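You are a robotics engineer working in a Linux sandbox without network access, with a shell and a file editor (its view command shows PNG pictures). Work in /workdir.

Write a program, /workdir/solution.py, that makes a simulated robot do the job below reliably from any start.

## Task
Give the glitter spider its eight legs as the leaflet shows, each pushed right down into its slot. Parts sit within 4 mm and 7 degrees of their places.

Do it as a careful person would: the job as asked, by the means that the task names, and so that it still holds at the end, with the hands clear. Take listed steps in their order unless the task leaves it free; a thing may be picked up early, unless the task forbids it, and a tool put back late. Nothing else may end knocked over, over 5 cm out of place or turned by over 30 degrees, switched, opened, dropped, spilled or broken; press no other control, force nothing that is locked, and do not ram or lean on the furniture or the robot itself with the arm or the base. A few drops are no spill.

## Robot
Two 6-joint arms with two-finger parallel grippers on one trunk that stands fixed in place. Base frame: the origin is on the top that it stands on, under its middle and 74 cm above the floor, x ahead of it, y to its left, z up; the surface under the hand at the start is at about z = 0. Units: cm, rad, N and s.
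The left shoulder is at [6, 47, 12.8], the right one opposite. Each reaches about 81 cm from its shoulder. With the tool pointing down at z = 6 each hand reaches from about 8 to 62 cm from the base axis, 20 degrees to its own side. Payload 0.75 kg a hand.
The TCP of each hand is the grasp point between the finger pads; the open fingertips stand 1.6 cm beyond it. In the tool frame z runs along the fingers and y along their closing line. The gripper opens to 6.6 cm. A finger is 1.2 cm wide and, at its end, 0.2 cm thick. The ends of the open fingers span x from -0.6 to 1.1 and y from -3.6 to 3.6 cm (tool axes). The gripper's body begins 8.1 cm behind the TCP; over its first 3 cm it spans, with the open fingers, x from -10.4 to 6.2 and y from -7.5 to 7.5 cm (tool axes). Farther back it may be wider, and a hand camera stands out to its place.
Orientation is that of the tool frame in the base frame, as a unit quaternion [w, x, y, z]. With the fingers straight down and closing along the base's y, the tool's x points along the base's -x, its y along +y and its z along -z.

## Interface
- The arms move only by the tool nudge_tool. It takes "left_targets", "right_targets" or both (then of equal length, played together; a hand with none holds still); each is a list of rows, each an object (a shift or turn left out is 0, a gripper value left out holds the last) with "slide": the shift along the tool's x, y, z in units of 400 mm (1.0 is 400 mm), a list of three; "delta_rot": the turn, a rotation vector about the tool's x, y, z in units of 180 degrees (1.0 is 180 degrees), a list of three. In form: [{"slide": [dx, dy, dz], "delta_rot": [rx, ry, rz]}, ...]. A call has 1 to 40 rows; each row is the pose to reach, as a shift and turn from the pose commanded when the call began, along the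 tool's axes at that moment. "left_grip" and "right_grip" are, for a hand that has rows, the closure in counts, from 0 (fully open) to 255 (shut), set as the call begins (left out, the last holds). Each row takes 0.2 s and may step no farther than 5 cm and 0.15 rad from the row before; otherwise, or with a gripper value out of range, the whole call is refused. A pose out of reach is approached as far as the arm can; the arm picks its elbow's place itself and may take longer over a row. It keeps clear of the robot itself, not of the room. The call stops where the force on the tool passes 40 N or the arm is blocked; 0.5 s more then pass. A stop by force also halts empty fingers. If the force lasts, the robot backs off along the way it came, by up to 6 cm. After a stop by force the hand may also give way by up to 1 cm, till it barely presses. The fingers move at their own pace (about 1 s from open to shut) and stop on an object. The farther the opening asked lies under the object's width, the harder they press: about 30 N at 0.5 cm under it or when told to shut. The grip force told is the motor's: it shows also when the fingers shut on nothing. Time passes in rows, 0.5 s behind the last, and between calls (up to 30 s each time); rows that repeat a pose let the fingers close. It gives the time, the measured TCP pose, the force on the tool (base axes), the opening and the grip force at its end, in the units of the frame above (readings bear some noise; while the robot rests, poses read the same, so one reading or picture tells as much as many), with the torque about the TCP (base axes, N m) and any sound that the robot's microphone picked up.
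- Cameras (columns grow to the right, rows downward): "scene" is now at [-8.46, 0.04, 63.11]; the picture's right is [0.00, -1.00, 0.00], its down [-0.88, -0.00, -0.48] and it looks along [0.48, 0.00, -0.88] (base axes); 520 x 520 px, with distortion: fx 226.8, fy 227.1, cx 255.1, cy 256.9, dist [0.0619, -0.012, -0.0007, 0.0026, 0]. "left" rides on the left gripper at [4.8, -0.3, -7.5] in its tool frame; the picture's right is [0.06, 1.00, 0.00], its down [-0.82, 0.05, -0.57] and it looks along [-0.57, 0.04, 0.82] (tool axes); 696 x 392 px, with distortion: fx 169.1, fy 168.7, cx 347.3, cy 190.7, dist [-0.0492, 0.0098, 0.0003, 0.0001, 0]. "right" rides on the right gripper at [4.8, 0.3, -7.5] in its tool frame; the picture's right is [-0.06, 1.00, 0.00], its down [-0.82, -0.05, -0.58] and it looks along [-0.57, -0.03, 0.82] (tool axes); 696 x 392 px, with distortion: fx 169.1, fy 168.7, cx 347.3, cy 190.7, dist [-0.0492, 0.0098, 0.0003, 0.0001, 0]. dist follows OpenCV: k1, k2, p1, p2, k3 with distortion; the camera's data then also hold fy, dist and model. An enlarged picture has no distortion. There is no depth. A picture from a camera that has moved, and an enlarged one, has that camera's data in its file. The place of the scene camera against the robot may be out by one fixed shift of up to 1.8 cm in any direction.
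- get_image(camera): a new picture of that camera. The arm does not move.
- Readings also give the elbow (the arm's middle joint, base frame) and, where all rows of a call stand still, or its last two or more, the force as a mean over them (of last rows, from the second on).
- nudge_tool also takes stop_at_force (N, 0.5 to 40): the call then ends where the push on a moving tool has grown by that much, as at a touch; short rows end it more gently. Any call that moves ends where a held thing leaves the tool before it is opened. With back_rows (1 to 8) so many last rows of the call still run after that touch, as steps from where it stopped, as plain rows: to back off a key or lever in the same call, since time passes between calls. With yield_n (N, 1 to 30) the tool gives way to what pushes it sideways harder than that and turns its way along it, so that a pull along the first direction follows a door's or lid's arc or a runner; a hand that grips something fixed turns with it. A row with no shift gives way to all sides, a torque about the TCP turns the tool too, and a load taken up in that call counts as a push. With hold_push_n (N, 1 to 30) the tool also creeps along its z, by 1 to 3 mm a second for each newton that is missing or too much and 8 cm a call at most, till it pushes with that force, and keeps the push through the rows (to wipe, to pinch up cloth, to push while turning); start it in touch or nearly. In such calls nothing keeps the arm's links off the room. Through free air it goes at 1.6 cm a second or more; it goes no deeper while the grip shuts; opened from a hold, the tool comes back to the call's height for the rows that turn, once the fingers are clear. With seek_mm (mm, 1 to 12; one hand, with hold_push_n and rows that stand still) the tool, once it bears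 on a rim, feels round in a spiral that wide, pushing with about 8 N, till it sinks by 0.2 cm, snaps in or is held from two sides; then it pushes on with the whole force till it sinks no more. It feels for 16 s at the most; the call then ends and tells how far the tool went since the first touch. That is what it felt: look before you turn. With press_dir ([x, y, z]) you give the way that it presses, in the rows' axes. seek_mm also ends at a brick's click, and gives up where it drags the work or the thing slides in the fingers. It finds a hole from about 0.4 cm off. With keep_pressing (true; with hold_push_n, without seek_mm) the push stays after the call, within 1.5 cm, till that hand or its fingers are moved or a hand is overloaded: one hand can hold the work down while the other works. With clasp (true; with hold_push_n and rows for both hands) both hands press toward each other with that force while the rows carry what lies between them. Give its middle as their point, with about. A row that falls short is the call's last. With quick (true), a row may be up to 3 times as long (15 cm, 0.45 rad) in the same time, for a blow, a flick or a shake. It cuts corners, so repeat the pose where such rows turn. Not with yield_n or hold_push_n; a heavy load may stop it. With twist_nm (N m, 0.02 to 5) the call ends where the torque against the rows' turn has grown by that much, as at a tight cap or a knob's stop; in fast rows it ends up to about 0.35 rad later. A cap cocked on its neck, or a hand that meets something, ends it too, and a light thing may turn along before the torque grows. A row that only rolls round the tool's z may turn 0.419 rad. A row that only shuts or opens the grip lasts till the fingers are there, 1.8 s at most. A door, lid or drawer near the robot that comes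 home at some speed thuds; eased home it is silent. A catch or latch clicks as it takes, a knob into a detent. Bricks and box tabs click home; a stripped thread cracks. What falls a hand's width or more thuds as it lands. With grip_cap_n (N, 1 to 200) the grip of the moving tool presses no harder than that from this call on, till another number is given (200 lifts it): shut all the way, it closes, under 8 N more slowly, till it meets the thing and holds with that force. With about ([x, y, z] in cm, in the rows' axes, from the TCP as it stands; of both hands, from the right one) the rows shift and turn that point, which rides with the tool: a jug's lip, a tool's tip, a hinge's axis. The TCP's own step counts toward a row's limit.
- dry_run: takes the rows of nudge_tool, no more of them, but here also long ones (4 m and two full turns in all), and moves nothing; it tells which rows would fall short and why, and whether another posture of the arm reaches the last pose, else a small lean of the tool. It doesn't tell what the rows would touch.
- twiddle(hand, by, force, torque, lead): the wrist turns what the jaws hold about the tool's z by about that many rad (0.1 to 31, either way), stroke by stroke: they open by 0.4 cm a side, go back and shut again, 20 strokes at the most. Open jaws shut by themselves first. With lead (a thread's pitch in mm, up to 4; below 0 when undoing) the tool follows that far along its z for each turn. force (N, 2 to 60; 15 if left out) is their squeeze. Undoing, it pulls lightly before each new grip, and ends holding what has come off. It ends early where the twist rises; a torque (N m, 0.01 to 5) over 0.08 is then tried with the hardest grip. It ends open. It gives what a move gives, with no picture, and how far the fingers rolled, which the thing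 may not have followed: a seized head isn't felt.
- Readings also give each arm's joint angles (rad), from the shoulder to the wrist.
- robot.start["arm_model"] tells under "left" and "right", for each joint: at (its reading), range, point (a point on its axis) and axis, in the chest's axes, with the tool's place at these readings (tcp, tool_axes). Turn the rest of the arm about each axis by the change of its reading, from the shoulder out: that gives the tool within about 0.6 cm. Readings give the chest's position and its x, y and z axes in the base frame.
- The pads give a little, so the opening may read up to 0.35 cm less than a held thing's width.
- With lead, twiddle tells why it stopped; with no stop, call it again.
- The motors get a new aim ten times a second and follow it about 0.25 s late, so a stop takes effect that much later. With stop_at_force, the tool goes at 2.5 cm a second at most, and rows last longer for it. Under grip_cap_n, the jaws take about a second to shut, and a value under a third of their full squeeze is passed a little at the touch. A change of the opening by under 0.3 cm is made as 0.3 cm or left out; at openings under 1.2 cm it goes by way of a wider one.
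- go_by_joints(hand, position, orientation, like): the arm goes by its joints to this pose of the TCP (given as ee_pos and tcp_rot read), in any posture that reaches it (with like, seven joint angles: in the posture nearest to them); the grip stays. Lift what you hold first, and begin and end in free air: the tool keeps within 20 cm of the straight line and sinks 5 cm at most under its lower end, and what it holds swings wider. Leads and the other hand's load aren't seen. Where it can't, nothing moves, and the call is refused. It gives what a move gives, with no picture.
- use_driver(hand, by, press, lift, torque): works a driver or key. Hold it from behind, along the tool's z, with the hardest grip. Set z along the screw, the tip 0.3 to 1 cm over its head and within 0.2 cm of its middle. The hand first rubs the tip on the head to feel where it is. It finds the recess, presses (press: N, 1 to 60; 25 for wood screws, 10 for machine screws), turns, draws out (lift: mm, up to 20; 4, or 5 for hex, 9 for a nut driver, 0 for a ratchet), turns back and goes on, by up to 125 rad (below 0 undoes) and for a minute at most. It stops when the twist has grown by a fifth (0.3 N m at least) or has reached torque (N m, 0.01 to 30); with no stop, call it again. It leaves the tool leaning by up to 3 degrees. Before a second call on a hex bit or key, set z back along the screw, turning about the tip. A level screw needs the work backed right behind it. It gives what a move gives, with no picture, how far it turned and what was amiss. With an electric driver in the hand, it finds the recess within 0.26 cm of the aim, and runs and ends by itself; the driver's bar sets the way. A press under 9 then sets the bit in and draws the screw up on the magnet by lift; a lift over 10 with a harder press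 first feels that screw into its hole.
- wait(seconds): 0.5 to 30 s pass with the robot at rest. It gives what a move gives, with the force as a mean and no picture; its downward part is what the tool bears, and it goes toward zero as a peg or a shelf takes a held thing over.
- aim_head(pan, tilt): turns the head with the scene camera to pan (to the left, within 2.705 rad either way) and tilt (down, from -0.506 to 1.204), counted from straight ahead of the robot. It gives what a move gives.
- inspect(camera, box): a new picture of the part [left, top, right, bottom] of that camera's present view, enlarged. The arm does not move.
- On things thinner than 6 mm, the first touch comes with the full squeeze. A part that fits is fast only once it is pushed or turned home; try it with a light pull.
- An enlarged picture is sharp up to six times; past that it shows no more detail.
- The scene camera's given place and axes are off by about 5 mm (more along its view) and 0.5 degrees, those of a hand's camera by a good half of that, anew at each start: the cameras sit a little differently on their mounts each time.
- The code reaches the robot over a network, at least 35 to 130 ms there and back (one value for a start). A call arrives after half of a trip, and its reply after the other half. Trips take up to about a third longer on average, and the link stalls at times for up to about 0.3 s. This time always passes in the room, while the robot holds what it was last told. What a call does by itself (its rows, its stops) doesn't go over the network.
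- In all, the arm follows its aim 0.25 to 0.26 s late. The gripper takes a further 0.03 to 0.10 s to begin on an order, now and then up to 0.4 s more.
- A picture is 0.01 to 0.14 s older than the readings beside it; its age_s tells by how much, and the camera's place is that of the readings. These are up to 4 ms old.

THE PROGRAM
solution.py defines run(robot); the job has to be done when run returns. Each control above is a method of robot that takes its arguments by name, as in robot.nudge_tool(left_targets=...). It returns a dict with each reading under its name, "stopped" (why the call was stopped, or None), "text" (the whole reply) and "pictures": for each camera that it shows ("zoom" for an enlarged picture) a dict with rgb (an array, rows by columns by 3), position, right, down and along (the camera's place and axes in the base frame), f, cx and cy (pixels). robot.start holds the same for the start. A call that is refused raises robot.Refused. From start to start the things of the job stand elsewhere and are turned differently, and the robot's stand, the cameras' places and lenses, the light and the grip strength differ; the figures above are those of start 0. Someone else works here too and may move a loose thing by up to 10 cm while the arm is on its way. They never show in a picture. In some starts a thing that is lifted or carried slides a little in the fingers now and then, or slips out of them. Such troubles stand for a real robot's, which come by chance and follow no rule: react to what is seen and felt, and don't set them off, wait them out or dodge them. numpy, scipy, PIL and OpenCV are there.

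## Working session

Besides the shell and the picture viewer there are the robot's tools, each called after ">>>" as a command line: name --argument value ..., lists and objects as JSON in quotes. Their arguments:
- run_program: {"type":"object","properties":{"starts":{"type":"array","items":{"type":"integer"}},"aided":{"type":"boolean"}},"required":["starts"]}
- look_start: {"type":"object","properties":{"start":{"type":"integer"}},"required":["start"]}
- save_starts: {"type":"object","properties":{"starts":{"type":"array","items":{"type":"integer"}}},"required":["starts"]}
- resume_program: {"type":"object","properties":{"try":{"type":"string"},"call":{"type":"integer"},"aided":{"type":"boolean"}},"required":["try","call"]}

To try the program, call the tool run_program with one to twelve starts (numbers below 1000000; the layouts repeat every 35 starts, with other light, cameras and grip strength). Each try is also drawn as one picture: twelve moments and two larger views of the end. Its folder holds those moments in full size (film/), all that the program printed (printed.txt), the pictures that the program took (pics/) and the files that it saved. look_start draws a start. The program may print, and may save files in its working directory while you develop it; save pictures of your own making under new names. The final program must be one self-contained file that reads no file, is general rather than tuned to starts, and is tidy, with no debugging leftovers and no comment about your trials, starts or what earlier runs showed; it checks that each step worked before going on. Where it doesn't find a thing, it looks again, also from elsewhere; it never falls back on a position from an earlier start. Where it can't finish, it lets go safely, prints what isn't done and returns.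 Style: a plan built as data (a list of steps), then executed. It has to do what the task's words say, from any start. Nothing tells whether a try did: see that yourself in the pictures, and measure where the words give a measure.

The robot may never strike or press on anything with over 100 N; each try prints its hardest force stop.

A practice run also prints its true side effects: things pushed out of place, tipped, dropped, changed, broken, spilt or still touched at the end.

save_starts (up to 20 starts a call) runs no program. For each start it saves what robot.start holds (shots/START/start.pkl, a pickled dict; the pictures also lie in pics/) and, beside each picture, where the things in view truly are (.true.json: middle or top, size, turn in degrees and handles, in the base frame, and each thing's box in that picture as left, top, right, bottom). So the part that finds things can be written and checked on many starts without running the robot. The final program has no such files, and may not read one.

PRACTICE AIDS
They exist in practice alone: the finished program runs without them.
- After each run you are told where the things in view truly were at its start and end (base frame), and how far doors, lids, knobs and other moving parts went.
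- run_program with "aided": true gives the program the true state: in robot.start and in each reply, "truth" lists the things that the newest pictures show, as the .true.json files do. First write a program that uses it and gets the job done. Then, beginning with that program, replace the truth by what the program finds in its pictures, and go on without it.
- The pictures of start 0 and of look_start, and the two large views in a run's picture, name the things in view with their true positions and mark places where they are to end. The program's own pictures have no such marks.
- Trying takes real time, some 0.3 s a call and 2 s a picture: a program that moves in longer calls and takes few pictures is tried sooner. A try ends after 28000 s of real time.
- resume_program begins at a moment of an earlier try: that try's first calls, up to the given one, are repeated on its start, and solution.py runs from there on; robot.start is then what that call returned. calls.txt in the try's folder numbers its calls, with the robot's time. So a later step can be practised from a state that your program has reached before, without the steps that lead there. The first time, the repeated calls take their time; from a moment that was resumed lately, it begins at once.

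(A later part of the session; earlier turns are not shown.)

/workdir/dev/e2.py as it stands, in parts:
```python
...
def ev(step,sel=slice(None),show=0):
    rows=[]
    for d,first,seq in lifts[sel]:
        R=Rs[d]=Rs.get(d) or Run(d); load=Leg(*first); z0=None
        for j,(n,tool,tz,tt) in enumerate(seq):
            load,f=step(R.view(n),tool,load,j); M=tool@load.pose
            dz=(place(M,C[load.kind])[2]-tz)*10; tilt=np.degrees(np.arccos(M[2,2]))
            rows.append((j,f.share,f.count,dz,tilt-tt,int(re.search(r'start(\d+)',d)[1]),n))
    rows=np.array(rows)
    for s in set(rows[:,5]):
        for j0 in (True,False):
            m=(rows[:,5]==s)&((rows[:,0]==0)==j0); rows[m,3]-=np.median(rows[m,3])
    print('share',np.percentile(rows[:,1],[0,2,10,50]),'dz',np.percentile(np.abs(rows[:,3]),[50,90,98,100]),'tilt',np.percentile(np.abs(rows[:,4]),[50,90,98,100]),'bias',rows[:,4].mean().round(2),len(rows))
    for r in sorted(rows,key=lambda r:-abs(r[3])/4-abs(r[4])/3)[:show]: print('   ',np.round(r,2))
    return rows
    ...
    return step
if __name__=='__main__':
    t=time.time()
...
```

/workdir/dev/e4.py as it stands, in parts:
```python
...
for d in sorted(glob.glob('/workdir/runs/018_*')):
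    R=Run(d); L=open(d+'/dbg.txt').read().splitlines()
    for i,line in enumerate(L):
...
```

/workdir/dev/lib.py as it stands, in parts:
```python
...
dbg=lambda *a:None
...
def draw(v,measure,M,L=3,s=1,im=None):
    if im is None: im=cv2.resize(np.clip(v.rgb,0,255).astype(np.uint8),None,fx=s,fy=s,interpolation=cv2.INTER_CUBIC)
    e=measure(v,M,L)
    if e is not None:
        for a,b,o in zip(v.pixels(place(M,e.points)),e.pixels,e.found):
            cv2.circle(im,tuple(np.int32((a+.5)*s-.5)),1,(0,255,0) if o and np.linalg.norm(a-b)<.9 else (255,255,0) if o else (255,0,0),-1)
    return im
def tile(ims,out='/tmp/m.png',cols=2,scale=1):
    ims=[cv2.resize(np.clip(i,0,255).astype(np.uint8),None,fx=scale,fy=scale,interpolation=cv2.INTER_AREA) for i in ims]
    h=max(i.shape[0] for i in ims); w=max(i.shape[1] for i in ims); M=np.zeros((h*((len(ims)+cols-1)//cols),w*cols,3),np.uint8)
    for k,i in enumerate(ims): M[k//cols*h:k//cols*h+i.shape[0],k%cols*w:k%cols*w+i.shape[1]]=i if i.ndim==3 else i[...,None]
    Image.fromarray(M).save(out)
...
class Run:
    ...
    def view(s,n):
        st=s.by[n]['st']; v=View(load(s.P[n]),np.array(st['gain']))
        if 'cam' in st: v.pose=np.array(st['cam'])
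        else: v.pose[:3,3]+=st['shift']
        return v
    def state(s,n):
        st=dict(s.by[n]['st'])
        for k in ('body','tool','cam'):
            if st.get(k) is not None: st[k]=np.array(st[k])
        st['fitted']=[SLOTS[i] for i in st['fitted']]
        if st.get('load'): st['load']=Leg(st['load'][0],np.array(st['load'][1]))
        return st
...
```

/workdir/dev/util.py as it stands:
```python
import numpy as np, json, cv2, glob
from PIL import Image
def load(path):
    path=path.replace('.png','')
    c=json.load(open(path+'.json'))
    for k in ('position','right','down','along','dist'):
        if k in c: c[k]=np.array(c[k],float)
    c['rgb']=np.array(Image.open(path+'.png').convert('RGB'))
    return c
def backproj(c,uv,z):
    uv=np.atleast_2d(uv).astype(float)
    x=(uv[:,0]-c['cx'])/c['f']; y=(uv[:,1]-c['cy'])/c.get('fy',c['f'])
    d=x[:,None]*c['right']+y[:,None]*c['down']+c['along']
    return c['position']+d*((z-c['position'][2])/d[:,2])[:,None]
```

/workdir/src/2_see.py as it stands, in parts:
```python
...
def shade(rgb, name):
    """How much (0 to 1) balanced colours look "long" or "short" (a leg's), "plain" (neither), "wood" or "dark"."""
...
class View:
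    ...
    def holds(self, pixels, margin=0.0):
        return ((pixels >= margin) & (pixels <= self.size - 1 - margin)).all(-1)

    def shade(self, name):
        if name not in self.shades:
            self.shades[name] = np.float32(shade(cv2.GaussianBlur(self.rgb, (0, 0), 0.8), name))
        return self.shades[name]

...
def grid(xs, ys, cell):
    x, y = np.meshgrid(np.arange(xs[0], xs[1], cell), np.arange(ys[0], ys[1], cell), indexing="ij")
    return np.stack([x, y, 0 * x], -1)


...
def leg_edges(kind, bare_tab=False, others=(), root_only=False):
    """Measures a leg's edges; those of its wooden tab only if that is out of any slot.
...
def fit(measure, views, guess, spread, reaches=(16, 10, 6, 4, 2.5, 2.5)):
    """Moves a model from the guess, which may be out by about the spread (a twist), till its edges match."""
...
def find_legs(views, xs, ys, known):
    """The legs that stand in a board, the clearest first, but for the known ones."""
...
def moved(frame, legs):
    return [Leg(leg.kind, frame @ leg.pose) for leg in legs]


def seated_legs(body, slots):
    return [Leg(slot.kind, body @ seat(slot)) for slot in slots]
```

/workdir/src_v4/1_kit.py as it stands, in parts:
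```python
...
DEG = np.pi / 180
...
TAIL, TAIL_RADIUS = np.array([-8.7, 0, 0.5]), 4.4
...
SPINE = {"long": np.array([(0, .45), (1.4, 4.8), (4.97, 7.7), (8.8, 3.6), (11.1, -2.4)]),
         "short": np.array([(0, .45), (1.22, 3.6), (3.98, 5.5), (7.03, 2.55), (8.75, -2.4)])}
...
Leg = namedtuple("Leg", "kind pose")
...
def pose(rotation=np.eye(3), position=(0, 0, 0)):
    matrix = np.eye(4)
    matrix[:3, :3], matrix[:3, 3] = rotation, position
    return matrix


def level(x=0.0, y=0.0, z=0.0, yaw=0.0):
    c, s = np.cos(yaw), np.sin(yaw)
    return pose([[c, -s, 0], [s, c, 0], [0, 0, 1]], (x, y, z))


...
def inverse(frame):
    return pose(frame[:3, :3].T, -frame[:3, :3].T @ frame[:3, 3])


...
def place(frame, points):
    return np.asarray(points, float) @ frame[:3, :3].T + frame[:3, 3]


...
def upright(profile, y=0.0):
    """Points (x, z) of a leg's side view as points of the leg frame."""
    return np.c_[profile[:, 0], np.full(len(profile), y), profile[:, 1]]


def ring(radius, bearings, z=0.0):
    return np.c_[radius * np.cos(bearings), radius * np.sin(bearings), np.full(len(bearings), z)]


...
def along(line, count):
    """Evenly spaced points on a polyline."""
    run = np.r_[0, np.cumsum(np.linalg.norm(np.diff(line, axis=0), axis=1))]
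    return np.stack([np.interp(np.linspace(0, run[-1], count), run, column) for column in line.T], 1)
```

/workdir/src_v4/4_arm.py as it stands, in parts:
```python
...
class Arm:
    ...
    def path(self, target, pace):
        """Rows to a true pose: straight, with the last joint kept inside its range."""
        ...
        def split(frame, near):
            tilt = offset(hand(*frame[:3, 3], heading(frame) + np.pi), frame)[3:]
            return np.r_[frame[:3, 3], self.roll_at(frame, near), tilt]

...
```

>>> run_program --starts '[0,1,2,5,6,7,8,9,14,18,24,32]' --aided true

```text
start 0: the program ran to its end; ended at 807 s after 575 calls; force stops 0; side effects: none; picture: runs/019_start0/film.png
truly, at the start (base frame, cm): spider body middle [22.3, -2.4, 3.4], turned -117.0 degrees; long spider leg middle [20.2, -28.4, 7.0], turned -79.0 degrees; short spider leg middle [25.8, -26.0, 5.9], turned -79.0 degrees; long spider leg middle [31.9, -26.0, 7.0], turned -79.0 degrees; short spider leg middle [37.6, -23.7, 5.9], turned -79.0 degrees; short spider leg middle [20.9, 29.9, 5.9], turned 91.0 degrees; short spider leg middle [26.9, 30.0, 5.9], turned 91.0 degrees; long spider leg middle [32.9, 31.3, 7.0], turned 91.0 degrees; long spider leg middle [38.9, 31.3, 7.0], turned 91.0 degrees; spider parts board middle [29.8, 31.1, 2.1], turned -89.0 degrees; spider fittings board middle [28.9, -26.6, 2.1], turned -79.0 degrees; spider leaflet middle [56.5, -3.6, 13.3], turned -93.0 degrees
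truly, at the end (base frame, cm): spider body middle [22.8, -0.6, 3.4], turned -150.0 degrees; long spider leg middle [19.6, -25.1, 3.7], turned -90.0 degrees; short spider leg middle [16.9, -4.0, 4.7], turned -133.0 degrees; long spider leg middle [29.5, -1.6, 5.8], turned -20.0 degrees; short spider leg middle [14.7, -0.4, 4.7], turned -168.0 degrees; short spider leg middle [27.1, 4.9, 5.5], turned 38.0 degrees; short spider leg middle [28.7, 2.7, 4.7], turned 13.0 degrees; long spider leg middle [36.4, 32.3, 3.2], turned 100.0 degrees; long spider leg middle [20.3, -7.0, 5.8], turned -99.0 degrees; spider parts board middle [29.0, 31.7, 2.1], turned -91.0 degrees; spider fittings board middle [28.3, -27.3, 2.1], turned -77.0 degrees

start 1: the program ran to its end; ended at 535 s after 357 calls; force stops 0; side effects: spider leg7 on the floor; picture: runs/019_start1/film.png
truly, at the start (base frame, cm): spider body middle [38.9, 3.3, 3.4], turned -159.0 degrees; long spider leg middle [24.9, -21.7, 7.0], turned -111.0 degrees; short spider leg middle [31.0, -22.6, 5.9], turned -111.0 degrees; long spider leg middle [36.2, -25.9, 7.0], turned -111.0 degrees; short spider leg middle [42.2, -26.9, 5.9], turned -111.0 degrees; short spider leg middle [23.4, 29.9, 5.9], turned 95.0 degrees; short spider leg middle [29.4, 30.4, 5.9], turned 95.0 degrees; long spider leg middle [35.2, 32.1, 7.0], turned 95.0 degrees; long spider leg middle [41.2, 32.6, 7.0], turned 95.0 degrees; spider parts board middle [32.2, 31.7, 2.1], turned -85.0 degrees; spider fittings board middle [33.3, -24.7, 2.1], turned -111.0 degrees; spider leaflet middle [60.1, 4.9, 13.3], turned -88.0 degrees
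truly, at the end (base frame, cm): spider body middle [23.3, 0.4, 3.4], turned -151.0 degrees; long spider leg middle [30.1, -0.7, 5.8], turned -21.0 degrees; short spider leg middle [-1.1, -27.3, 0.4], turned -126.0 degrees; long spider leg middle [35.6, -26.7, 7.0], turned -110.0 degrees; short spider leg middle [41.7, -27.4, 5.9], turned -110.0 degrees; short spider leg middle [23.1, 30.3, 5.9], turned 94.0 degrees; short spider leg middle [24.0, 85.6, -73.6], turned 8.0 degrees; long spider leg middle [20.7, -5.9, 5.8], turned -101.0 degrees; long spider leg middle [40.9, 32.7, 7.0], turned 94.0 degrees; spider parts board middle [31.9, 32.0, 2.1], turned -86.0 degrees; spider fittings board middle [32.8, -25.5, 2.1], turned -110.0 degrees

start 2: the program ran to its end; ended at 433 s after 295 calls; force stops 0; side effects: none; picture: runs/019_start2/film.png
truly, at the start (base frame, cm): spider body middle [30.9, -1.7, 3.4], turned -7.0 degrees; long spider leg middle [23.9, -27.3, 7.0], turned -103.0 degrees; short spider leg middle [30.0, -27.5, 5.9], turned -103.0 degrees; long spider leg middle [35.6, -30.0, 7.0], turned -103.0 degrees; short spider leg middle [41.7, -30.2, 5.9], turned -103.0 degrees; short spider leg middle [24.7, 25.2, 5.9], turned 92.0 degrees; short spider leg middle [30.7, 25.3, 5.9], turned 92.0 degrees; long spider leg middle [36.6, 26.8, 7.0], turned 92.0 degrees; long spider leg middle [42.6, 26.9, 7.0], turned 92.0 degrees; spider fittings board middle [32.6, -29.3, 2.1], turned -103.0 degrees; spider parts board middle [33.6, 26.5, 2.1], turned -88.0 degrees; spider leaflet middle [60.7, -4.4, 13.3], turned -86.0 degrees
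truly, at the end (base frame, cm): spider body middle [22.0, 2.9, 3.4], turned -7.0 degrees; long spider leg middle [16.9, -3.9, 2.2], turned 96.0 degrees; short spider leg middle [29.6, -27.8, 5.9], turned -102.0 degrees; long spider leg middle [34.9, -31.6, 8.0], turned -104.0 degrees; short spider leg middle [41.3, -30.3, 5.9], turned -102.0 degrees; short spider leg middle [22.4, 13.8, 3.2], turned -173.0 degrees; short spider leg middle [30.3, 25.7, 5.9], turned 91.0 degrees; long spider leg middle [27.9, 6.4, 5.8], turned 42.0 degrees; long spider leg middle [42.3, 27.2, 7.0], turned 91.0 degrees; spider fittings board middle [32.2, -29.5, 2.1], turned -102.0 degrees; spider parts board middle [33.2, 26.8, 2.1], turned -89.0 degrees

start 5: the program ran to its end; ended at 715 s after 513 calls; force stops 0; side effects: none; picture: runs/019_start5/film.png
truly, at the start (base frame, cm): spider body middle [32.1, -7.5, 3.4], turned 76.0 degrees; long spider leg middle [26.4, -35.8, 7.0], turned -74.0 degrees; short spider leg middle [31.9, -33.0, 5.9], turned -74.0 degrees; long spider leg middle [38.0, -32.6, 7.0], turned -74.0 degrees; short spider leg middle [43.4, -29.8, 5.9], turned -74.0 degrees; short spider leg middle [24.1, 23.1, 5.9], turned 99.0 degrees; short spider leg middle [30.0, 24.1, 5.9], turned 99.0 degrees; long spider leg middle [35.7, 26.2, 7.0], turned 99.0 degrees; long spider leg middle [41.6, 27.2, 7.0], turned 99.0 degrees; spider fittings board middle [35.0, -33.3, 2.1], turned -74.0 degrees; spider parts board middle [32.7, 25.6, 2.1], turned -81.0 degrees; spider leaflet middle [62.1, -4.3, 13.3], turned -88.0 degrees
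truly, at the end (base frame, cm): spider body middle [19.3, -0.8, 3.4], turned 70.0 degrees; long spider leg middle [28.5, -15.8, 5.3], turned -19.0 degrees; short spider leg middle [21.1, -6.3, 5.7], turned -91.0 degrees; long spider leg middle [17.3, 5.7, 5.8], turned 119.0 degrees; short spider leg middle [17.0, -7.2, 4.7], turned -127.0 degrees; short spider leg middle [21.8, 5.6, 4.7], turned 86.0 degrees; short spider leg middle [25.7, 4.1, 4.7], turned 52.0 degrees; long spider leg middle [13.5, -4.4, 5.8], turned -160.0 degrees; long spider leg middle [40.8, 27.9, 8.0], turned 100.0 degrees; spider fittings board middle [34.3, -33.8, 2.1], turned -73.0 degrees; spider parts board middle [31.8, 26.2, 2.1], turned -82.0 degrees

start 6: the program ran to its end; ended at 604 s after 407 calls; force stops 0; side effects: none; picture: runs/019_start6/film.png
truly, at the start (base frame, cm): spider body middle [21.9, 2.9, 3.4], turned 103.0 degrees; long spider leg middle [21.0, -26.0, 7.0], turned -82.0 degrees; short spider leg middle [26.8, -24.0, 5.9], turned -82.0 degrees; long spider leg middle [32.9, -24.3, 7.0], turned -82.0 degrees; short spider leg middle [38.7, -22.2, 5.9], turned -82.0 degrees; short spider leg middle [21.0, 27.3, 5.9], turned 92.0 degrees; short spider leg middle [27.0, 27.5, 5.9], turned 92.0 degrees; long spider leg middle [33.0, 28.9, 7.0], turned 92.0 degrees; long spider leg middle [39.0, 29.1, 7.0], turned 92.0 degrees; spider parts board middle [29.9, 28.6, 2.1], turned -88.0 degrees; spider fittings board middle [29.9, -24.7, 2.1], turned -82.0 degrees; spider leaflet middle [55.7, 3.5, 13.3], turned -91.0 degrees
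truly, at the end (base frame, cm): spider body middle [19.7, 1.8, 3.4], turned 108.0 degrees; long spider leg middle [20.5, -26.7, 7.0], turned -81.0 degrees; short spider leg middle [28.0, -15.0, 2.3], turned 46.0 degrees; long spider leg middle [14.0, 5.6, 5.8], turned 157.0 degrees; short spider leg middle [39.8, 2.1, 0.4], turned -13.0 degrees; short spider leg middle [10.0, 20.0, 0.4], turned 180.0 degrees; short spider leg middle [17.6, 8.3, 4.7], turned 125.0 degrees; long spider leg middle [17.3, -4.6, 5.8], turned -122.0 degrees; long spider leg middle [38.6, 29.3, 7.0], turned 91.0 degrees; spider parts board middle [29.5, 29.0, 2.1], turned -89.0 degrees; spider fittings board middle [29.2, -25.3, 2.1], turned -81.0 degrees

start 7: the program ran to its end; ended at 574 s after 409 calls; force stops 0; side effects: none; picture: runs/019_start7/film.png
truly, at the start (base frame, cm): spider body middle [40.7, -10.7, 3.4], turned 179.0 degrees; long spider leg middle [26.2, -35.4, 7.0], turned -99.0 degrees; short spider leg middle [32.3, -35.1, 5.9], turned -99.0 degrees; long spider leg middle [38.1, -37.2, 7.0], turned -99.0 degrees; short spider leg middle [44.2, -36.9, 5.9], turned -99.0 degrees; short spider leg middle [25.6, 23.1, 5.9], turned 62.0 degrees; short spider leg middle [30.9, 20.3, 5.9], turned 62.0 degrees; long spider leg middle [36.8, 18.5, 7.0], turned 62.0 degrees; long spider leg middle [42.1, 15.7, 7.0], turned 62.0 degrees; spider parts board middle [34.0, 19.8, 2.1], turned -118.0 degrees; spider fittings board middle [35.0, -36.6, 2.1], turned -99.0 degrees; spider leaflet middle [62.4, -10.7, 13.3], turned -90.0 degrees
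truly, at the end (base frame, cm): spider body middle [21.0, -2.9, 3.4], turned 157.0 degrees; long spider leg middle [24.2, -8.9, 5.8], turned -73.0 degrees; short spider leg middle [34.5, -11.5, 3.3], turned 141.0 degrees; long spider leg middle [37.5, -37.4, 7.0], turned -97.0 degrees; short spider leg middle [41.6, -55.6, 4.0], turned 84.0 degrees; short spider leg middle [24.8, 24.1, 5.9], turned 61.0 degrees; short spider leg middle [14.7, -0.2, 4.7], turned 174.0 degrees; long spider leg middle [14.4, -4.7, 5.8], turned -152.0 degrees; long spider leg middle [41.3, 16.4, 7.0], turned 59.0 degrees; spider fittings board middle [34.5, -36.9, 2.1], turned -97.0 degrees; spider parts board middle [33.1, 20.7, 2.1], turned -119.0 degrees

start 8: the program ran to its end; ended at 588 s after 407 calls; force stops 0; side effects: none; picture: runs/019_start8/film.png
truly, at the start (base frame, cm): spider body middle [34.3, 4.6, 3.4], turned 156.0 degrees; long spider leg middle [20.5, -24.3, 7.0], turned -97.0 degrees; short spider leg middle [26.6, -23.7, 5.9], turned -97.0 degrees; long spider leg middle [32.4, -25.6, 7.0], turned -97.0 degrees; short spider leg middle [38.5, -25.1, 5.9], turned -97.0 degrees; short spider leg middle [19.9, 26.4, 5.9], turned 102.0 degrees; short spider leg middle [25.8, 27.6, 5.9], turned 102.0 degrees; long spider leg middle [31.4, 30.1, 7.0], turned 102.0 degrees; long spider leg middle [37.2, 31.4, 7.0], turned 102.0 degrees; spider parts board middle [28.4, 29.3, 2.1], turned -78.0 degrees; spider fittings board middle [29.4, -25.2, 2.1], turned -97.0 degrees; spider leaflet middle [56.0, 6.6, 13.3], turned -93.0 degrees
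truly, at the end (base frame, cm): spider body middle [20.7, -1.2, 3.4], turned -168.0 degrees; long spider leg middle [26.8, -4.2, 5.8], turned -38.0 degrees; short spider leg middle [14.0, -2.6, 4.7], turned -151.0 degrees; long spider leg middle [31.9, -29.9, 5.9], turned -94.0 degrees; short spider leg middle [38.3, -25.3, 5.9], turned -95.0 degrees; short spider leg middle [29.9, 0.9, 0.4], turned -22.0 degrees; short spider leg middle [25.1, 28.1, 5.9], turned 102.0 degrees; long spider leg middle [16.4, -6.5, 5.8], turned -118.0 degrees; long spider leg middle [30.3, 52.7, 4.8], turned -70.0 degrees; spider parts board middle [27.7, 29.8, 2.1], turned -78.0 degrees; spider fittings board middle [29.2, -25.6, 2.1], turned -95.0 degrees

start 9: the program ran to its end; ended at 492 s after 347 calls; force stops 0; side effects: spider leg6 is still touched; picture: runs/019_start9/film.png
truly, at the start (base frame, cm): spider body middle [13.2, -2.0, 3.4], turned -14.0 degrees; long spider leg middle [15.2, -25.2, 7.0], turned -95.0 degrees; short spider leg middle [21.3, -24.5, 5.9], turned -95.0 degrees; long spider leg middle [27.2, -26.3, 7.0], turned -95.0 degrees; short spider leg middle [33.3, -25.7, 5.9], turned -95.0 degrees; short spider leg middle [15.7, 22.9, 5.9], turned 113.0 degrees; short spider leg middle [21.3, 25.3, 5.9], turned 113.0 degrees; long spider leg middle [26.3, 28.7, 7.0], turned 113.0 degrees; long spider leg middle [31.8, 31.1, 7.0], turned 113.0 degrees; spider leaflet middle [51.0, -4.6, 13.3], turned -93.0 degrees; spider fittings board middle [24.1, -26.0, 2.1], turned -95.0 degrees; spider parts board middle [23.6, 27.4, 2.1], turned -67.0 degrees
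truly, at the end (base frame, cm): spider body middle [22.1, 1.7, 3.4], turned -6.0 degrees; long spider leg middle [17.2, 6.5, 5.8], turned 124.0 degrees; short spider leg middle [35.4, -10.2, 0.4], turned 170.0 degrees; long spider leg middle [26.8, -26.7, 7.0], turned -94.0 degrees; short spider leg middle [36.0, -22.0, 1.6], turned -82.0 degrees; short spider leg middle [11.3, 34.0, 3.9], turned 10.0 degrees; short spider leg middle [17.1, 23.6, 6.4], turned 119.0 degrees; long spider leg middle [27.9, 5.4, 5.8], turned 44.0 degrees; long spider leg middle [20.9, 28.7, 3.0], turned 120.0 degrees; spider fittings board middle [23.8, -26.4, 2.1], turned -95.0 degrees; spider parts board middle [20.1, 26.1, 2.1], turned -61.0 degrees; spider leaflet middle [51.0, -4.6, 13.3], turned -93.0 degrees

start 14: the program ran to its end; ended at 452 s after 310 calls; force stops 0; side effects: none; picture: runs/019_start14/film.png
truly, at the start (base frame, cm): spider body middle [37.0, -9.1, 3.4], turned 121.0 degrees; long spider leg middle [24.5, -40.0, 7.0], turned -76.0 degrees; short spider leg middle [30.0, -37.3, 5.9], turned -76.0 degrees; long spider leg middle [36.1, -37.0, 7.0], turned -76.0 degrees; short spider leg middle [41.7, -34.3, 5.9], turned -76.0 degrees; short spider leg middle [25.9, 17.4, 5.9], turned 93.0 degrees; short spider leg middle [31.9, 17.7, 5.9], turned 93.0 degrees; long spider leg middle [37.8, 19.3, 7.0], turned 93.0 degrees; long spider leg middle [43.8, 19.6, 7.0], turned 93.0 degrees; spider fittings board middle [33.2, -37.7, 2.1], turned -76.0 degrees; spider parts board middle [34.8, 18.9, 2.1], turned -87.0 degrees; spider leaflet middle [60.7, -10.7, 13.3], turned -91.0 degrees
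truly, at the end (base frame, cm): spider body middle [22.7, -3.3, 3.4], turned 152.0 degrees; long spider leg middle [24.3, -40.1, 7.0], turned -75.0 degrees; short spider leg middle [29.8, -37.4, 5.9], turned -75.0 degrees; long spider leg middle [24.7, -6.1, 6.8], turned -78.0 degrees; short spider leg middle [51.0, -32.5, 3.0], turned -126.0 degrees; short spider leg middle [25.5, 17.8, 5.9], turned 93.0 degrees; short spider leg middle [28.4, 36.3, 4.0], turned -83.0 degrees; long spider leg middle [16.0, -4.5, 5.8], turned -158.0 degrees; long spider leg middle [43.4, 19.9, 7.0], turned 92.0 degrees; spider fittings board middle [32.9, -37.8, 2.1], turned -75.0 degrees; spider parts board middle [34.3, 19.3, 2.1], turned -88.0 degrees
Setback: the right hand does not see the body where it was.

start 18: the program ran to its end; ended at 530 s after 355 calls; force stops 0; side effects: none; picture: runs/019_start18/film.png
truly, at the start (base frame, cm): spider body middle [31.1, -7.3, 3.4], turned -82.0 degrees; long spider leg middle [22.1, -33.2, 7.0], turned -97.0 degrees; short spider leg middle [28.2, -32.8, 5.9], turned -97.0 degrees; long spider leg middle [34.0, -34.6, 7.0], turned -97.0 degrees; short spider leg middle [40.1, -34.1, 5.9], turned -97.0 degrees; short spider leg middle [21.1, 17.2, 5.9], turned 112.0 degrees; short spider leg middle [26.7, 19.5, 5.9], turned 112.0 degrees; long spider leg middle [31.8, 22.8, 7.0], turned 112.0 degrees; long spider leg middle [37.3, 25.1, 7.0], turned 112.0 degrees; spider parts board middle [29.0, 21.5, 2.1], turned -68.0 degrees; spider fittings board middle [31.0, -34.2, 2.1], turned -97.0 degrees; spider leaflet middle [56.0, -5.0, 13.3], turned -91.0 degrees
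truly, at the end (base frame, cm): spider body middle [21.8, -5.9, 3.4], turned -79.0 degrees; long spider leg middle [21.6, -33.4, 7.0], turned -97.0 degrees; short spider leg middle [27.7, -32.9, 5.9], turned -97.0 degrees; long spider leg middle [27.0, -10.2, 5.8], turned -29.0 degrees; short spider leg middle [20.3, -9.0, 5.4], turned -41.0 degrees; short spider leg middle [20.7, 17.4, 5.9], turned 114.0 degrees; short spider leg middle [26.2, 19.8, 5.9], turned 113.0 degrees; long spider leg middle [31.6, 5.1, 0.4], turned -119.0 degrees; long spider leg middle [24.9, 0.2, 5.8], turned 50.0 degrees; spider fittings board middle [30.5, -34.4, 2.1], turned -97.0 degrees; spider parts board middle [28.5, 21.9, 2.1], turned -67.0 degrees

start 24: the program ran to its end; ended at 531 s after 358 calls; force stops 0; side effects: none; picture: runs/019_start24/film.png
truly, at the start (base frame, cm): spider body middle [16.7, 2.5, 3.4], turned 6.0 degrees; long spider leg middle [14.2, -22.3, 7.0], turned -106.0 degrees; short spider leg middle [20.3, -22.8, 5.9], turned -106.0 degrees; long spider leg middle [25.7, -25.6, 7.0], turned -106.0 degrees; short spider leg middle [31.8, -26.1, 5.9], turned -106.0 degrees; short spider leg middle [16.8, 29.2, 5.9], turned 98.0 degrees; short spider leg middle [22.7, 30.0, 5.9], turned 98.0 degrees; long spider leg middle [28.5, 32.0, 7.0], turned 98.0 degrees; long spider leg middle [34.5, 32.9, 7.0], turned 98.0 degrees; spider leaflet middle [50.9, 3.5, 13.3], turned -88.0 degrees; spider fittings board middle [22.8, -24.7, 2.1], turned -106.0 degrees; spider parts board middle [25.5, 31.4, 2.1], turned -82.0 degrees
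truly, at the end (base frame, cm): spider body middle [21.9, 3.7, 3.4], turned 4.0 degrees; long spider leg middle [7.8, -31.1, 1.2], turned 18.0 degrees; short spider leg middle [20.3, -23.1, 5.9], turned -105.0 degrees; long spider leg middle [25.7, -25.8, 7.0], turned -105.0 degrees; short spider leg middle [31.8, -26.2, 5.9], turned -105.0 degrees; short spider leg middle [31.5, -1.2, 0.4], turned 132.0 degrees; short spider leg middle [22.5, 21.1, 2.3], turned -22.0 degrees; long spider leg middle [27.0, 8.3, 5.8], turned 53.0 degrees; long spider leg middle [16.3, 7.5, 5.8], turned 134.0 degrees; spider parts board middle [25.2, 31.8, 2.1], turned -82.0 degrees; spider fittings board middle [22.8, -25.0, 2.1], turned -105.0 degrees
Setback: the right hand does not see the body where it was.

start 32: the program ran to its end; ended at 445 s after 311 calls; force stops 0; side effects: none; picture: runs/019_start32/film.png
truly, at the start (base frame, cm): spider body middle [22.8, 0.7, 3.4], turned -63.0 degrees; long spider leg middle [16.4, -27.4, 7.0], turned -102.0 degrees; short spider leg middle [22.5, -27.5, 5.9], turned -102.0 degrees; long spider leg middle [28.1, -29.9, 7.0], turned -102.0 degrees; short spider leg middle [34.3, -30.0, 5.9], turned -102.0 degrees; short spider leg middle [16.5, 23.7, 5.9], turned 111.0 degrees; short spider leg middle [22.1, 25.9, 5.9], turned 111.0 degrees; long spider leg middle [27.3, 29.1, 7.0], turned 111.0 degrees; long spider leg middle [32.9, 31.2, 7.0], turned 111.0 degrees; spider leaflet middle [51.8, -8.5, 13.3], turned -89.0 degrees; spider fittings board middle [25.2, -29.2, 2.1], turned -102.0 degrees; spider parts board middle [24.5, 27.9, 2.1], turned -69.0 degrees
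truly, at the end (base frame, cm): spider body middle [22.8, 0.7, 3.4], turned -63.0 degrees; long spider leg middle [29.0, -2.2, 5.8], turned -13.0 degrees; short spider leg middle [40.4, -7.0, 2.5], turned -154.0 degrees; long spider leg middle [27.5, -30.5, 7.0], turned -100.0 degrees; short spider leg middle [23.6, -50.6, 0.4], turned 23.0 degrees; short spider leg middle [16.1, 24.2, 5.9], turned 111.0 degrees; short spider leg middle [18.9, 42.8, 4.0], turned -108.0 degrees; long spider leg middle [24.2, 7.4, 5.8], turned 66.0 degrees; long spider leg middle [32.6, 31.6, 7.0], turned 110.0 degrees; spider parts board middle [24.1, 28.4, 2.1], turned -70.0 degrees; spider fittings board middle [24.5, -29.9, 2.1], turned -100.0 degrees; spider leaflet middle [51.8, -8.5, 13.3], turned -89.0 degrees
```

```bash
cd /workdir/dev; cat > f0.py <<'E'
from lib import *
import re
def drops(run='019'):
    out=[]
    for d in sorted(glob.glob(f'/workdir/runs/{run}_*'),key=lambda d:int(re.search(r'start(\d+)',d)[1])):
        for l in open(d+'/dbg.txt'):
            m=re.match(r'\[(\d+)\] DROP (\w+) (\w+) (\d) (\d+) (\d+) \[(.*?)\] \[(.*?)\] (\S+) (\S+)',l)
            if m: out.append(dict(d=d,s=int(re.search(r'start(\d+)',d)[1]),n=int(m[1]),how=m[2],kind=m[3],k=int(m[4]),n0=int(m[5]),n1=int(m[6]),at=np.array(m[7].split(),float),c=np.array(m[8].split(','),float),yaw=float(m[9]),tilt=float(m[10])))
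    return out
if __name__=='__main__':
    ims=[]
    for i,D in enumerate(drops()):
        R=Run(D['d']); v=R.view(D['n1']); im=np.clip(v.rgb,0,255).astype(np.uint8).copy()
        cv2.putText(im,f"{i} s{D['s']} {D['how']} z{D['at'][2]:.0f} {D['kind']} t{D['tilt']:.0f}",(5,30),0,.9,(255,255,0),2); ims.append(im)
    tile(ims,cols=8,scale=.45); print(len(ims))
E
python3 f0.py
```

```text
35
```

View /tmp/m.png

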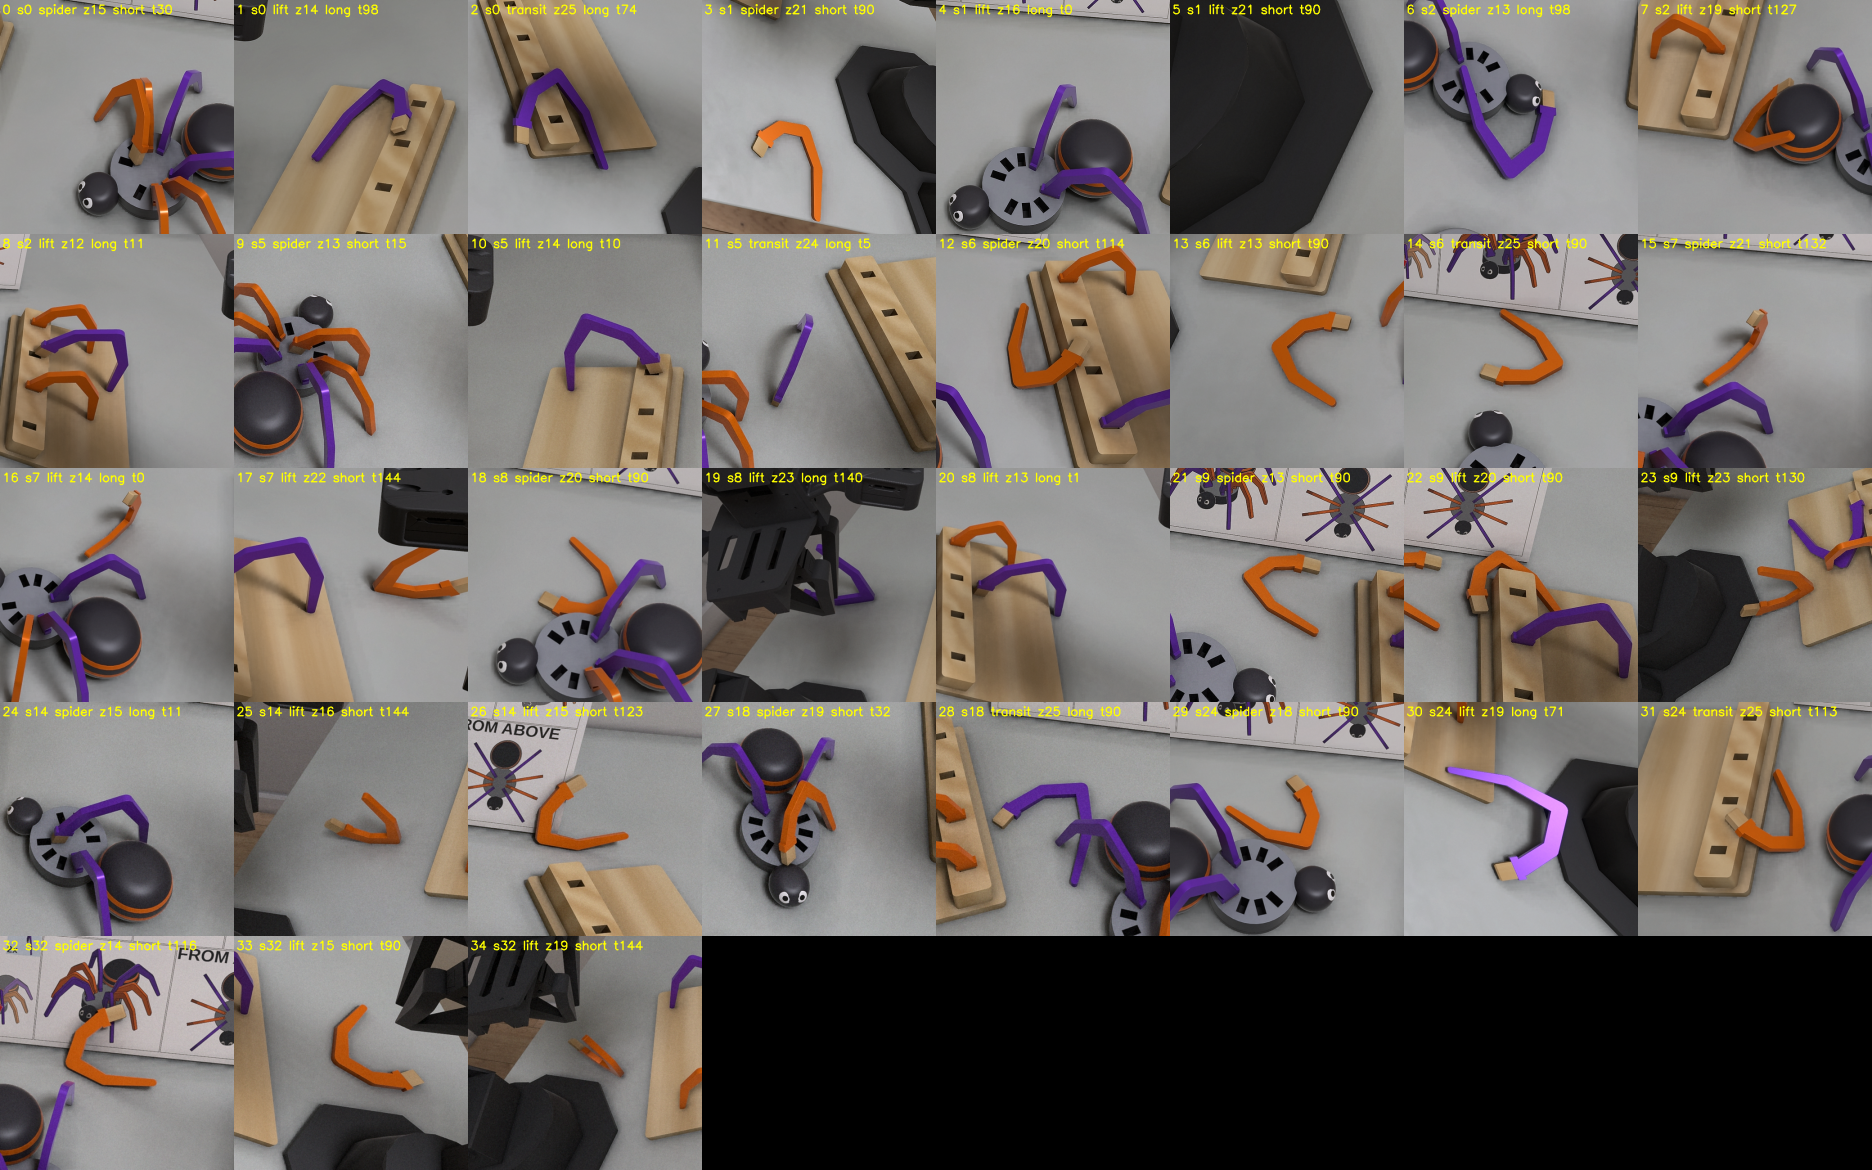

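```bash
cd /workdir
cat >> src/2_see.py <<'E'
def unexplained(view, kind, legs, body):
    """Where a view has this kind's colour apart from the known legs and the tail, and where these may hide it."""
    known = np.zeros(view.size[::-1], np.uint8)
    balls = [(point, 1.0) for leg in legs for point in place(leg.pose, upright(along(SPINE[leg.kind], 40)))]
    for middle, radius in balls + [(place(body, TAIL), TAIL_RADIUS + .3)] * (kind == "short"):
        rim = view.pixels(middle + ring(radius, np.arange(12) * 30 * DEG) @ view.pose[:3, :3].T)
        if view.holds(rim).any():
            cv2.fillConvexPoly(known, np.int32(rim), 1)
    coloured = view.shade(kind) > .5
    other = view.shade("short" if kind == "long" else "long") > .5
    return coloured & (known == 0), coloured & (known > 0) | other


def stray_guesses(views, kind, legs, body, most):
    """Poses, the best first, in which a leg's middle line lies on unexplained colour in all views.

    Random poses on that colour climb toward it, while the worst are dropped and the steps get finer.
    """
    random, middle = np.random.default_rng(0), upright(SPINE[kind]).mean(0)
    spine = upright(along(SPINE[kind], 20)) - middle
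    maps, seeds = [], []
    for view in views:
        loose, hidden = unexplained(view, kind, legs, body)
        cells = (grid((-10, 62), (-62, 62), .4) + np.arange(.4, 9)[:, None, None, None] * [0, 0, 1]).reshape(-1, 3)
        pixels = view.pixels(cells)
        column, row = np.int32(np.clip(np.rint(pixels), 0, view.size - 1)).T
        seeds.append(cells[view.holds(pixels) & loose[row, column]])
        maps.append((cv2.distanceTransform(np.uint8(~loose), cv2.DIST_L2, 3), hidden))
    seeds = np.concatenate(seeds)
    if not len(seeds):
        return []

    def merit(turns, places, slack):
        points = spine @ turns.transpose(0, 2, 1) + places[:, None]
        total, count = 0, 1e-6
        for view, (gaps, hidden) in zip(views, maps):
            pixels = view.pixels(points)
            column, row = np.moveaxis(np.int32(np.clip(np.rint(pixels), 0, view.size - 1)), -1, 0)
            gap = gaps[row, column] * np.linalg.norm(points - view.pose[:3, 3], axis=2) / view.focal[0]
            total = total + view.holds(pixels) * np.maximum(1 - gap / slack, .4 * hidden[row, column])
            count = count + view.holds(pixels)
        return (total / count).mean(1) - np.maximum(-points[..., 2].min(1), 0)

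    turns = Rotation.random(6000, random).as_matrix()
    places = random.choice(seeds, len(turns)) - (turns @ random.choice(spine, len(turns))[..., None])[..., 0]
    for slack, rounds, kept in ((3, 6, 1500), (2, 16, 500), (1, 30, 200), (.5, 50, 200)):
        scores = merit(turns, places, slack)
        for _ in range(rounds):
            size = slack * random.uniform(.05, .5, (len(turns), 1))
            new_turns = Rotation.from_rotvec(random.normal(size=places.shape) * size / 4).as_matrix() @ turns
            new_places = places + random.normal(size=places.shape) * size
            new_scores = merit(new_turns, new_places, slack)
            won = new_scores >= scores
            turns[won], places[won], scores[won] = new_turns[won], new_places[won], new_scores[won]
        best = np.argsort(-scores)[:kept]
        turns, places, scores = turns[best], places[best], scores[best]
    guesses = []
    for turn, at, score in zip(turns, places, scores):
        guess = pose(turn, at) @ level(*-middle)
        if score > .5 and all(np.linalg.norm(place(guess, spine + middle) - place(other, spine + middle), axis=1).max() > 2
                              for other in guesses):
            guesses.append(guess)
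    dbg("guesses", len(guesses), scores[0])  #dbg
    return guesses[:most]


E
cd dev; cat > f1.py <<'E'
from f0 import *
import lib,pickle
C={'long':(5.29,0,2.82),'short':(4.1,0,1.7)}
def context(D):
    """known legs from the last survey line + fitted"""
    R=Run(D['d']); st=R.state(D['n1']); body=st['body']
    ns=[n for n in R.P if n<=D['n0']][-4:-1]; tiles=[R.view(n) for n in ns]
    fitted=seated_legs(body,st['fitted'])
    legs=[l for l in find_legs(tiles,(4,56),(-50,50),fitted) if np.linalg.norm(l.pose[:2,3]-body[:2,3])>6]
    return [tuple(l) for l in legs],[tuple(l) for l in fitted],body,ns
import os
if not os.path.exists('/tmp/ctx.pkl'): pickle.dump([context(D) for D in drops()],open('/tmp/ctx.pkl','wb'))
CT=pickle.load(open('/tmp/ctx.pkl','rb'))
def case(i):
    D=drops()[i]; R=Run(D['d']); legs,fitted,body,ns=CT[i]
    return D,R,[Leg(*l) for l in legs],[Leg(*l) for l in fitted],body,[R.view(n) for n in ns],[R.view(n) for n in sorted(R.P) if D['n1']<n<=D['n']]
if __name__=='__main__':
    ims=[]; out={}
    for i in (map(int,sys.argv[1:]) if sys.argv[1:] else range(35)):
        if i in (4,5,16): continue
        D,R,legs,fitted,body,tiles,hands=case(i); t=time.time(); k=D['kind']
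        near=[l for l in legs if np.linalg.norm(place(l.pose,C[l.kind])-D['c'])<2.5 and l.kind==k]
        known=[l for l in legs if not any(l is x for x in near)]+fitted
        g=stray_guesses(tiles,k,known,body,6); ds=[np.linalg.norm(place(x,C[k])[:2]-D['c'][:2]) for x in g]; t1=time.time()-t
        g=stray_guesses(hands,k,known,body,6)
        fs=[fit(leg_edges(k,True,moved(inverse(x),known)),hands,x,(.6,.6,.6,.15,.15,.15),(14,10,6,4,2.5)) for x in g]
        if not fs: print(i,'none',np.round(ds,0)); continue
        f=max(fs,key=lambda f:f.count); out[i]=f.pose
        print(i,k[0],'S'*len(near),'scene',np.round(ds[:3],0),'hand',[x.count for x in fs],round(f.share,2),'err',np.round(place(f.pose,C[k])-D['c'],1),round(np.degrees(np.arccos(f.pose[2,2]))-D['tilt']),f'{t1:.0f}/{time.time()-t:.0f}s')
        ims.append(draw(hands[1],leg_edges(k,True),f.pose)[:,150:550])
    if not sys.argv[1:]: pickle.dump(out,open('/tmp/strays.pkl','wb'))
    tile(ims,cols=8,scale=.6)
E
python3 f1.py
```

```text
0 s  scene [3. 3. 3.] hand [507, 99, 514, 511, 118, 94] 0.81 err [ 1. -0.  0.] 0 1/3s
1 l  scene [1. 3. 0.] hand [567, 568, 504, 565, 566, 119] 0.74 err [1.  0.2 0.2] 0 1/3s
2 l  scene [56. 57. 62.] hand [562, 574, 574, 576, 605, 96] 0.82 err [0.5 0.1 0.3] 0 1/3s
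3 s  scene [3. 5. 4.] hand [244, 243, 108, 246, 111, 239] 0.39 err [ 0.8 -0.2  0.9] 5 1/3s
6 l  scene [4. 3. 2.] hand [460, 460, 458, 463, 463, 181] 0.58 err [-1.1  0.4  0.3] 2 1/3s
7 s  scene [3. 2. 2.] hand [127, 494, 355, 496, 117, 93] 0.69 err [-0.5  0.2  0.3] 1 1/3s
8 l S scene [33. 34. 35.] hand [303, 300, 231, 233, 230, 306] 0.53 err [-0.4  0.9  0.1] 0 1/3s
9 s  scene [2. 1. 1.] hand [379, 381, 196, 211, 74, 72] 0.75 err [ 0.2 -0.4  0.3] 0 1/3s
10 l S scene [6. 8. 5.] hand [382, 379, 252, 241, 253, 404] 0.73 err [-0.3  0.8  0.1] 1 1/3s
11 l S scene [0. 1. 3.] hand [440, 447, 220, 442, 246, 156] 0.77 err [ 0.1 -0.5  0.1] -1 1/3s
12 s  scene [4. 4. 3.] hand [184, 432, 431, 190, 431, 135] 0.62 err [ 0.3 -0.1  0.2] 0 1/3s
13 s  scene [ 5. 38. 39.] hand [518, 518, 515, 122, 115, 101] 0.81 err [-0.6 -0.3  0.1] 1 1/3s
14 s  scene [20. 21. 20.] hand [119, 576, 568, 116, 153, 145] 0.85 err [-0.4 -0.3  0.1] 1 1/3s
15 s  scene [4. 3. 5.] hand [143, 145, 166, 162, 194, 112] 0.31 err [-1.3  0.8  1.6] 12 1/3s
17 s  scene [49. 48. 46.] hand [266, 265, 135, 156, 124, 115] 0.42 err [ 0.2 -0.5  0. ] 0 1/3s
18 s  scene [2. 2. 1.] hand [139, 170, 464, 104, 200, 173] 0.79 err [ 0.1 -0.1  0.1] 0 1/3s
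19 l  scene [50. 47. 49.] hand [613, 265, 232, 613, 258, 215] 0.78 err [ 0.2 -0.   0.1] -1 1/3s
20 l S scene [3. 4. 6.] hand [484, 487, 235, 235, 243, 234] 0.76 err [ 0.1 -0.2  0.1] 0 1/3s
21 s  scene [5. 0. 3.] hand [187, 381, 131, 383, 143, 93] 0.63 err [-0.7 -0.9  0.3] 1 1/3s
22 s  scene [15. 14. 14.] hand [377, 433, 166, 436, 378, 374] 0.63 err [-1.6 10.8 -0.7] 2 1/3s
23 s  scene [11. 13. 47.] hand [366, 363, 134, 87, 91, 130] 0.54 err [ 0.1 -0.1  0.4] -3 1/3s
24 l  scene [2. 2. 1.] hand [309, 224, 220, 92, 105, 72] 0.49 err [-0.1 -0.5  0.6] 0 1/3s
25 s  scene [3. 2. 4.] hand [367, 362, 366, 156, 366, 160] 0.52 err [-0.3 -0.1 -0.6] -1 1/3s
26 s  scene [3. 2. 6.] hand [133, 119, 125, 296, 120, 110] 0.43 err [-0.4 -0.8  0. ] 1 1/3s
27 s  scene [4. 3. 2.] hand [81, 84, 87, 94, 94, 91] 0.15 err [-0.7  2.5 -1.3] 113 1/3s
28 l  scene [3. 4. 3.] hand [153, 520, 499, 506, 518, 509] 0.74 err [ 0.2 -0.   0.4] 1 1/3s
29 s  scene [6. 4. 2.] hand [385, 406, 392, 413, 394, 139] 0.63 err [-0.   0.3  0.5] 3 1/3s
30 l  scene [6. 7. 5.] hand [417, 385, 398, 371, 414, 404] 0.53 err [ 0.2 -0.   0.5] -2 1/3s
31 s  scene [23.  6. 24.] hand [153, 104, 307, 330, 123, 275] 0.5 err [0.3 0.3 0.2] 1 1/3s
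32 s  scene [7. 6. 4.] hand [198, 442, 215, 440, 161, 441] 0.61 err [-1.2  0.9 -0.1] 0 1/3s
33 s  scene [45. 45. 45.] hand [305, 228, 224, 109, 310, 288] 0.46 err [-0.2  1.3  0.9] 2 1/3s
34 s S scene [54. 52. 52.] hand [258, 186, 97, 103, 118, 94] 0.38 err [-0.5  0.8  0.2] 0 1/3s
```

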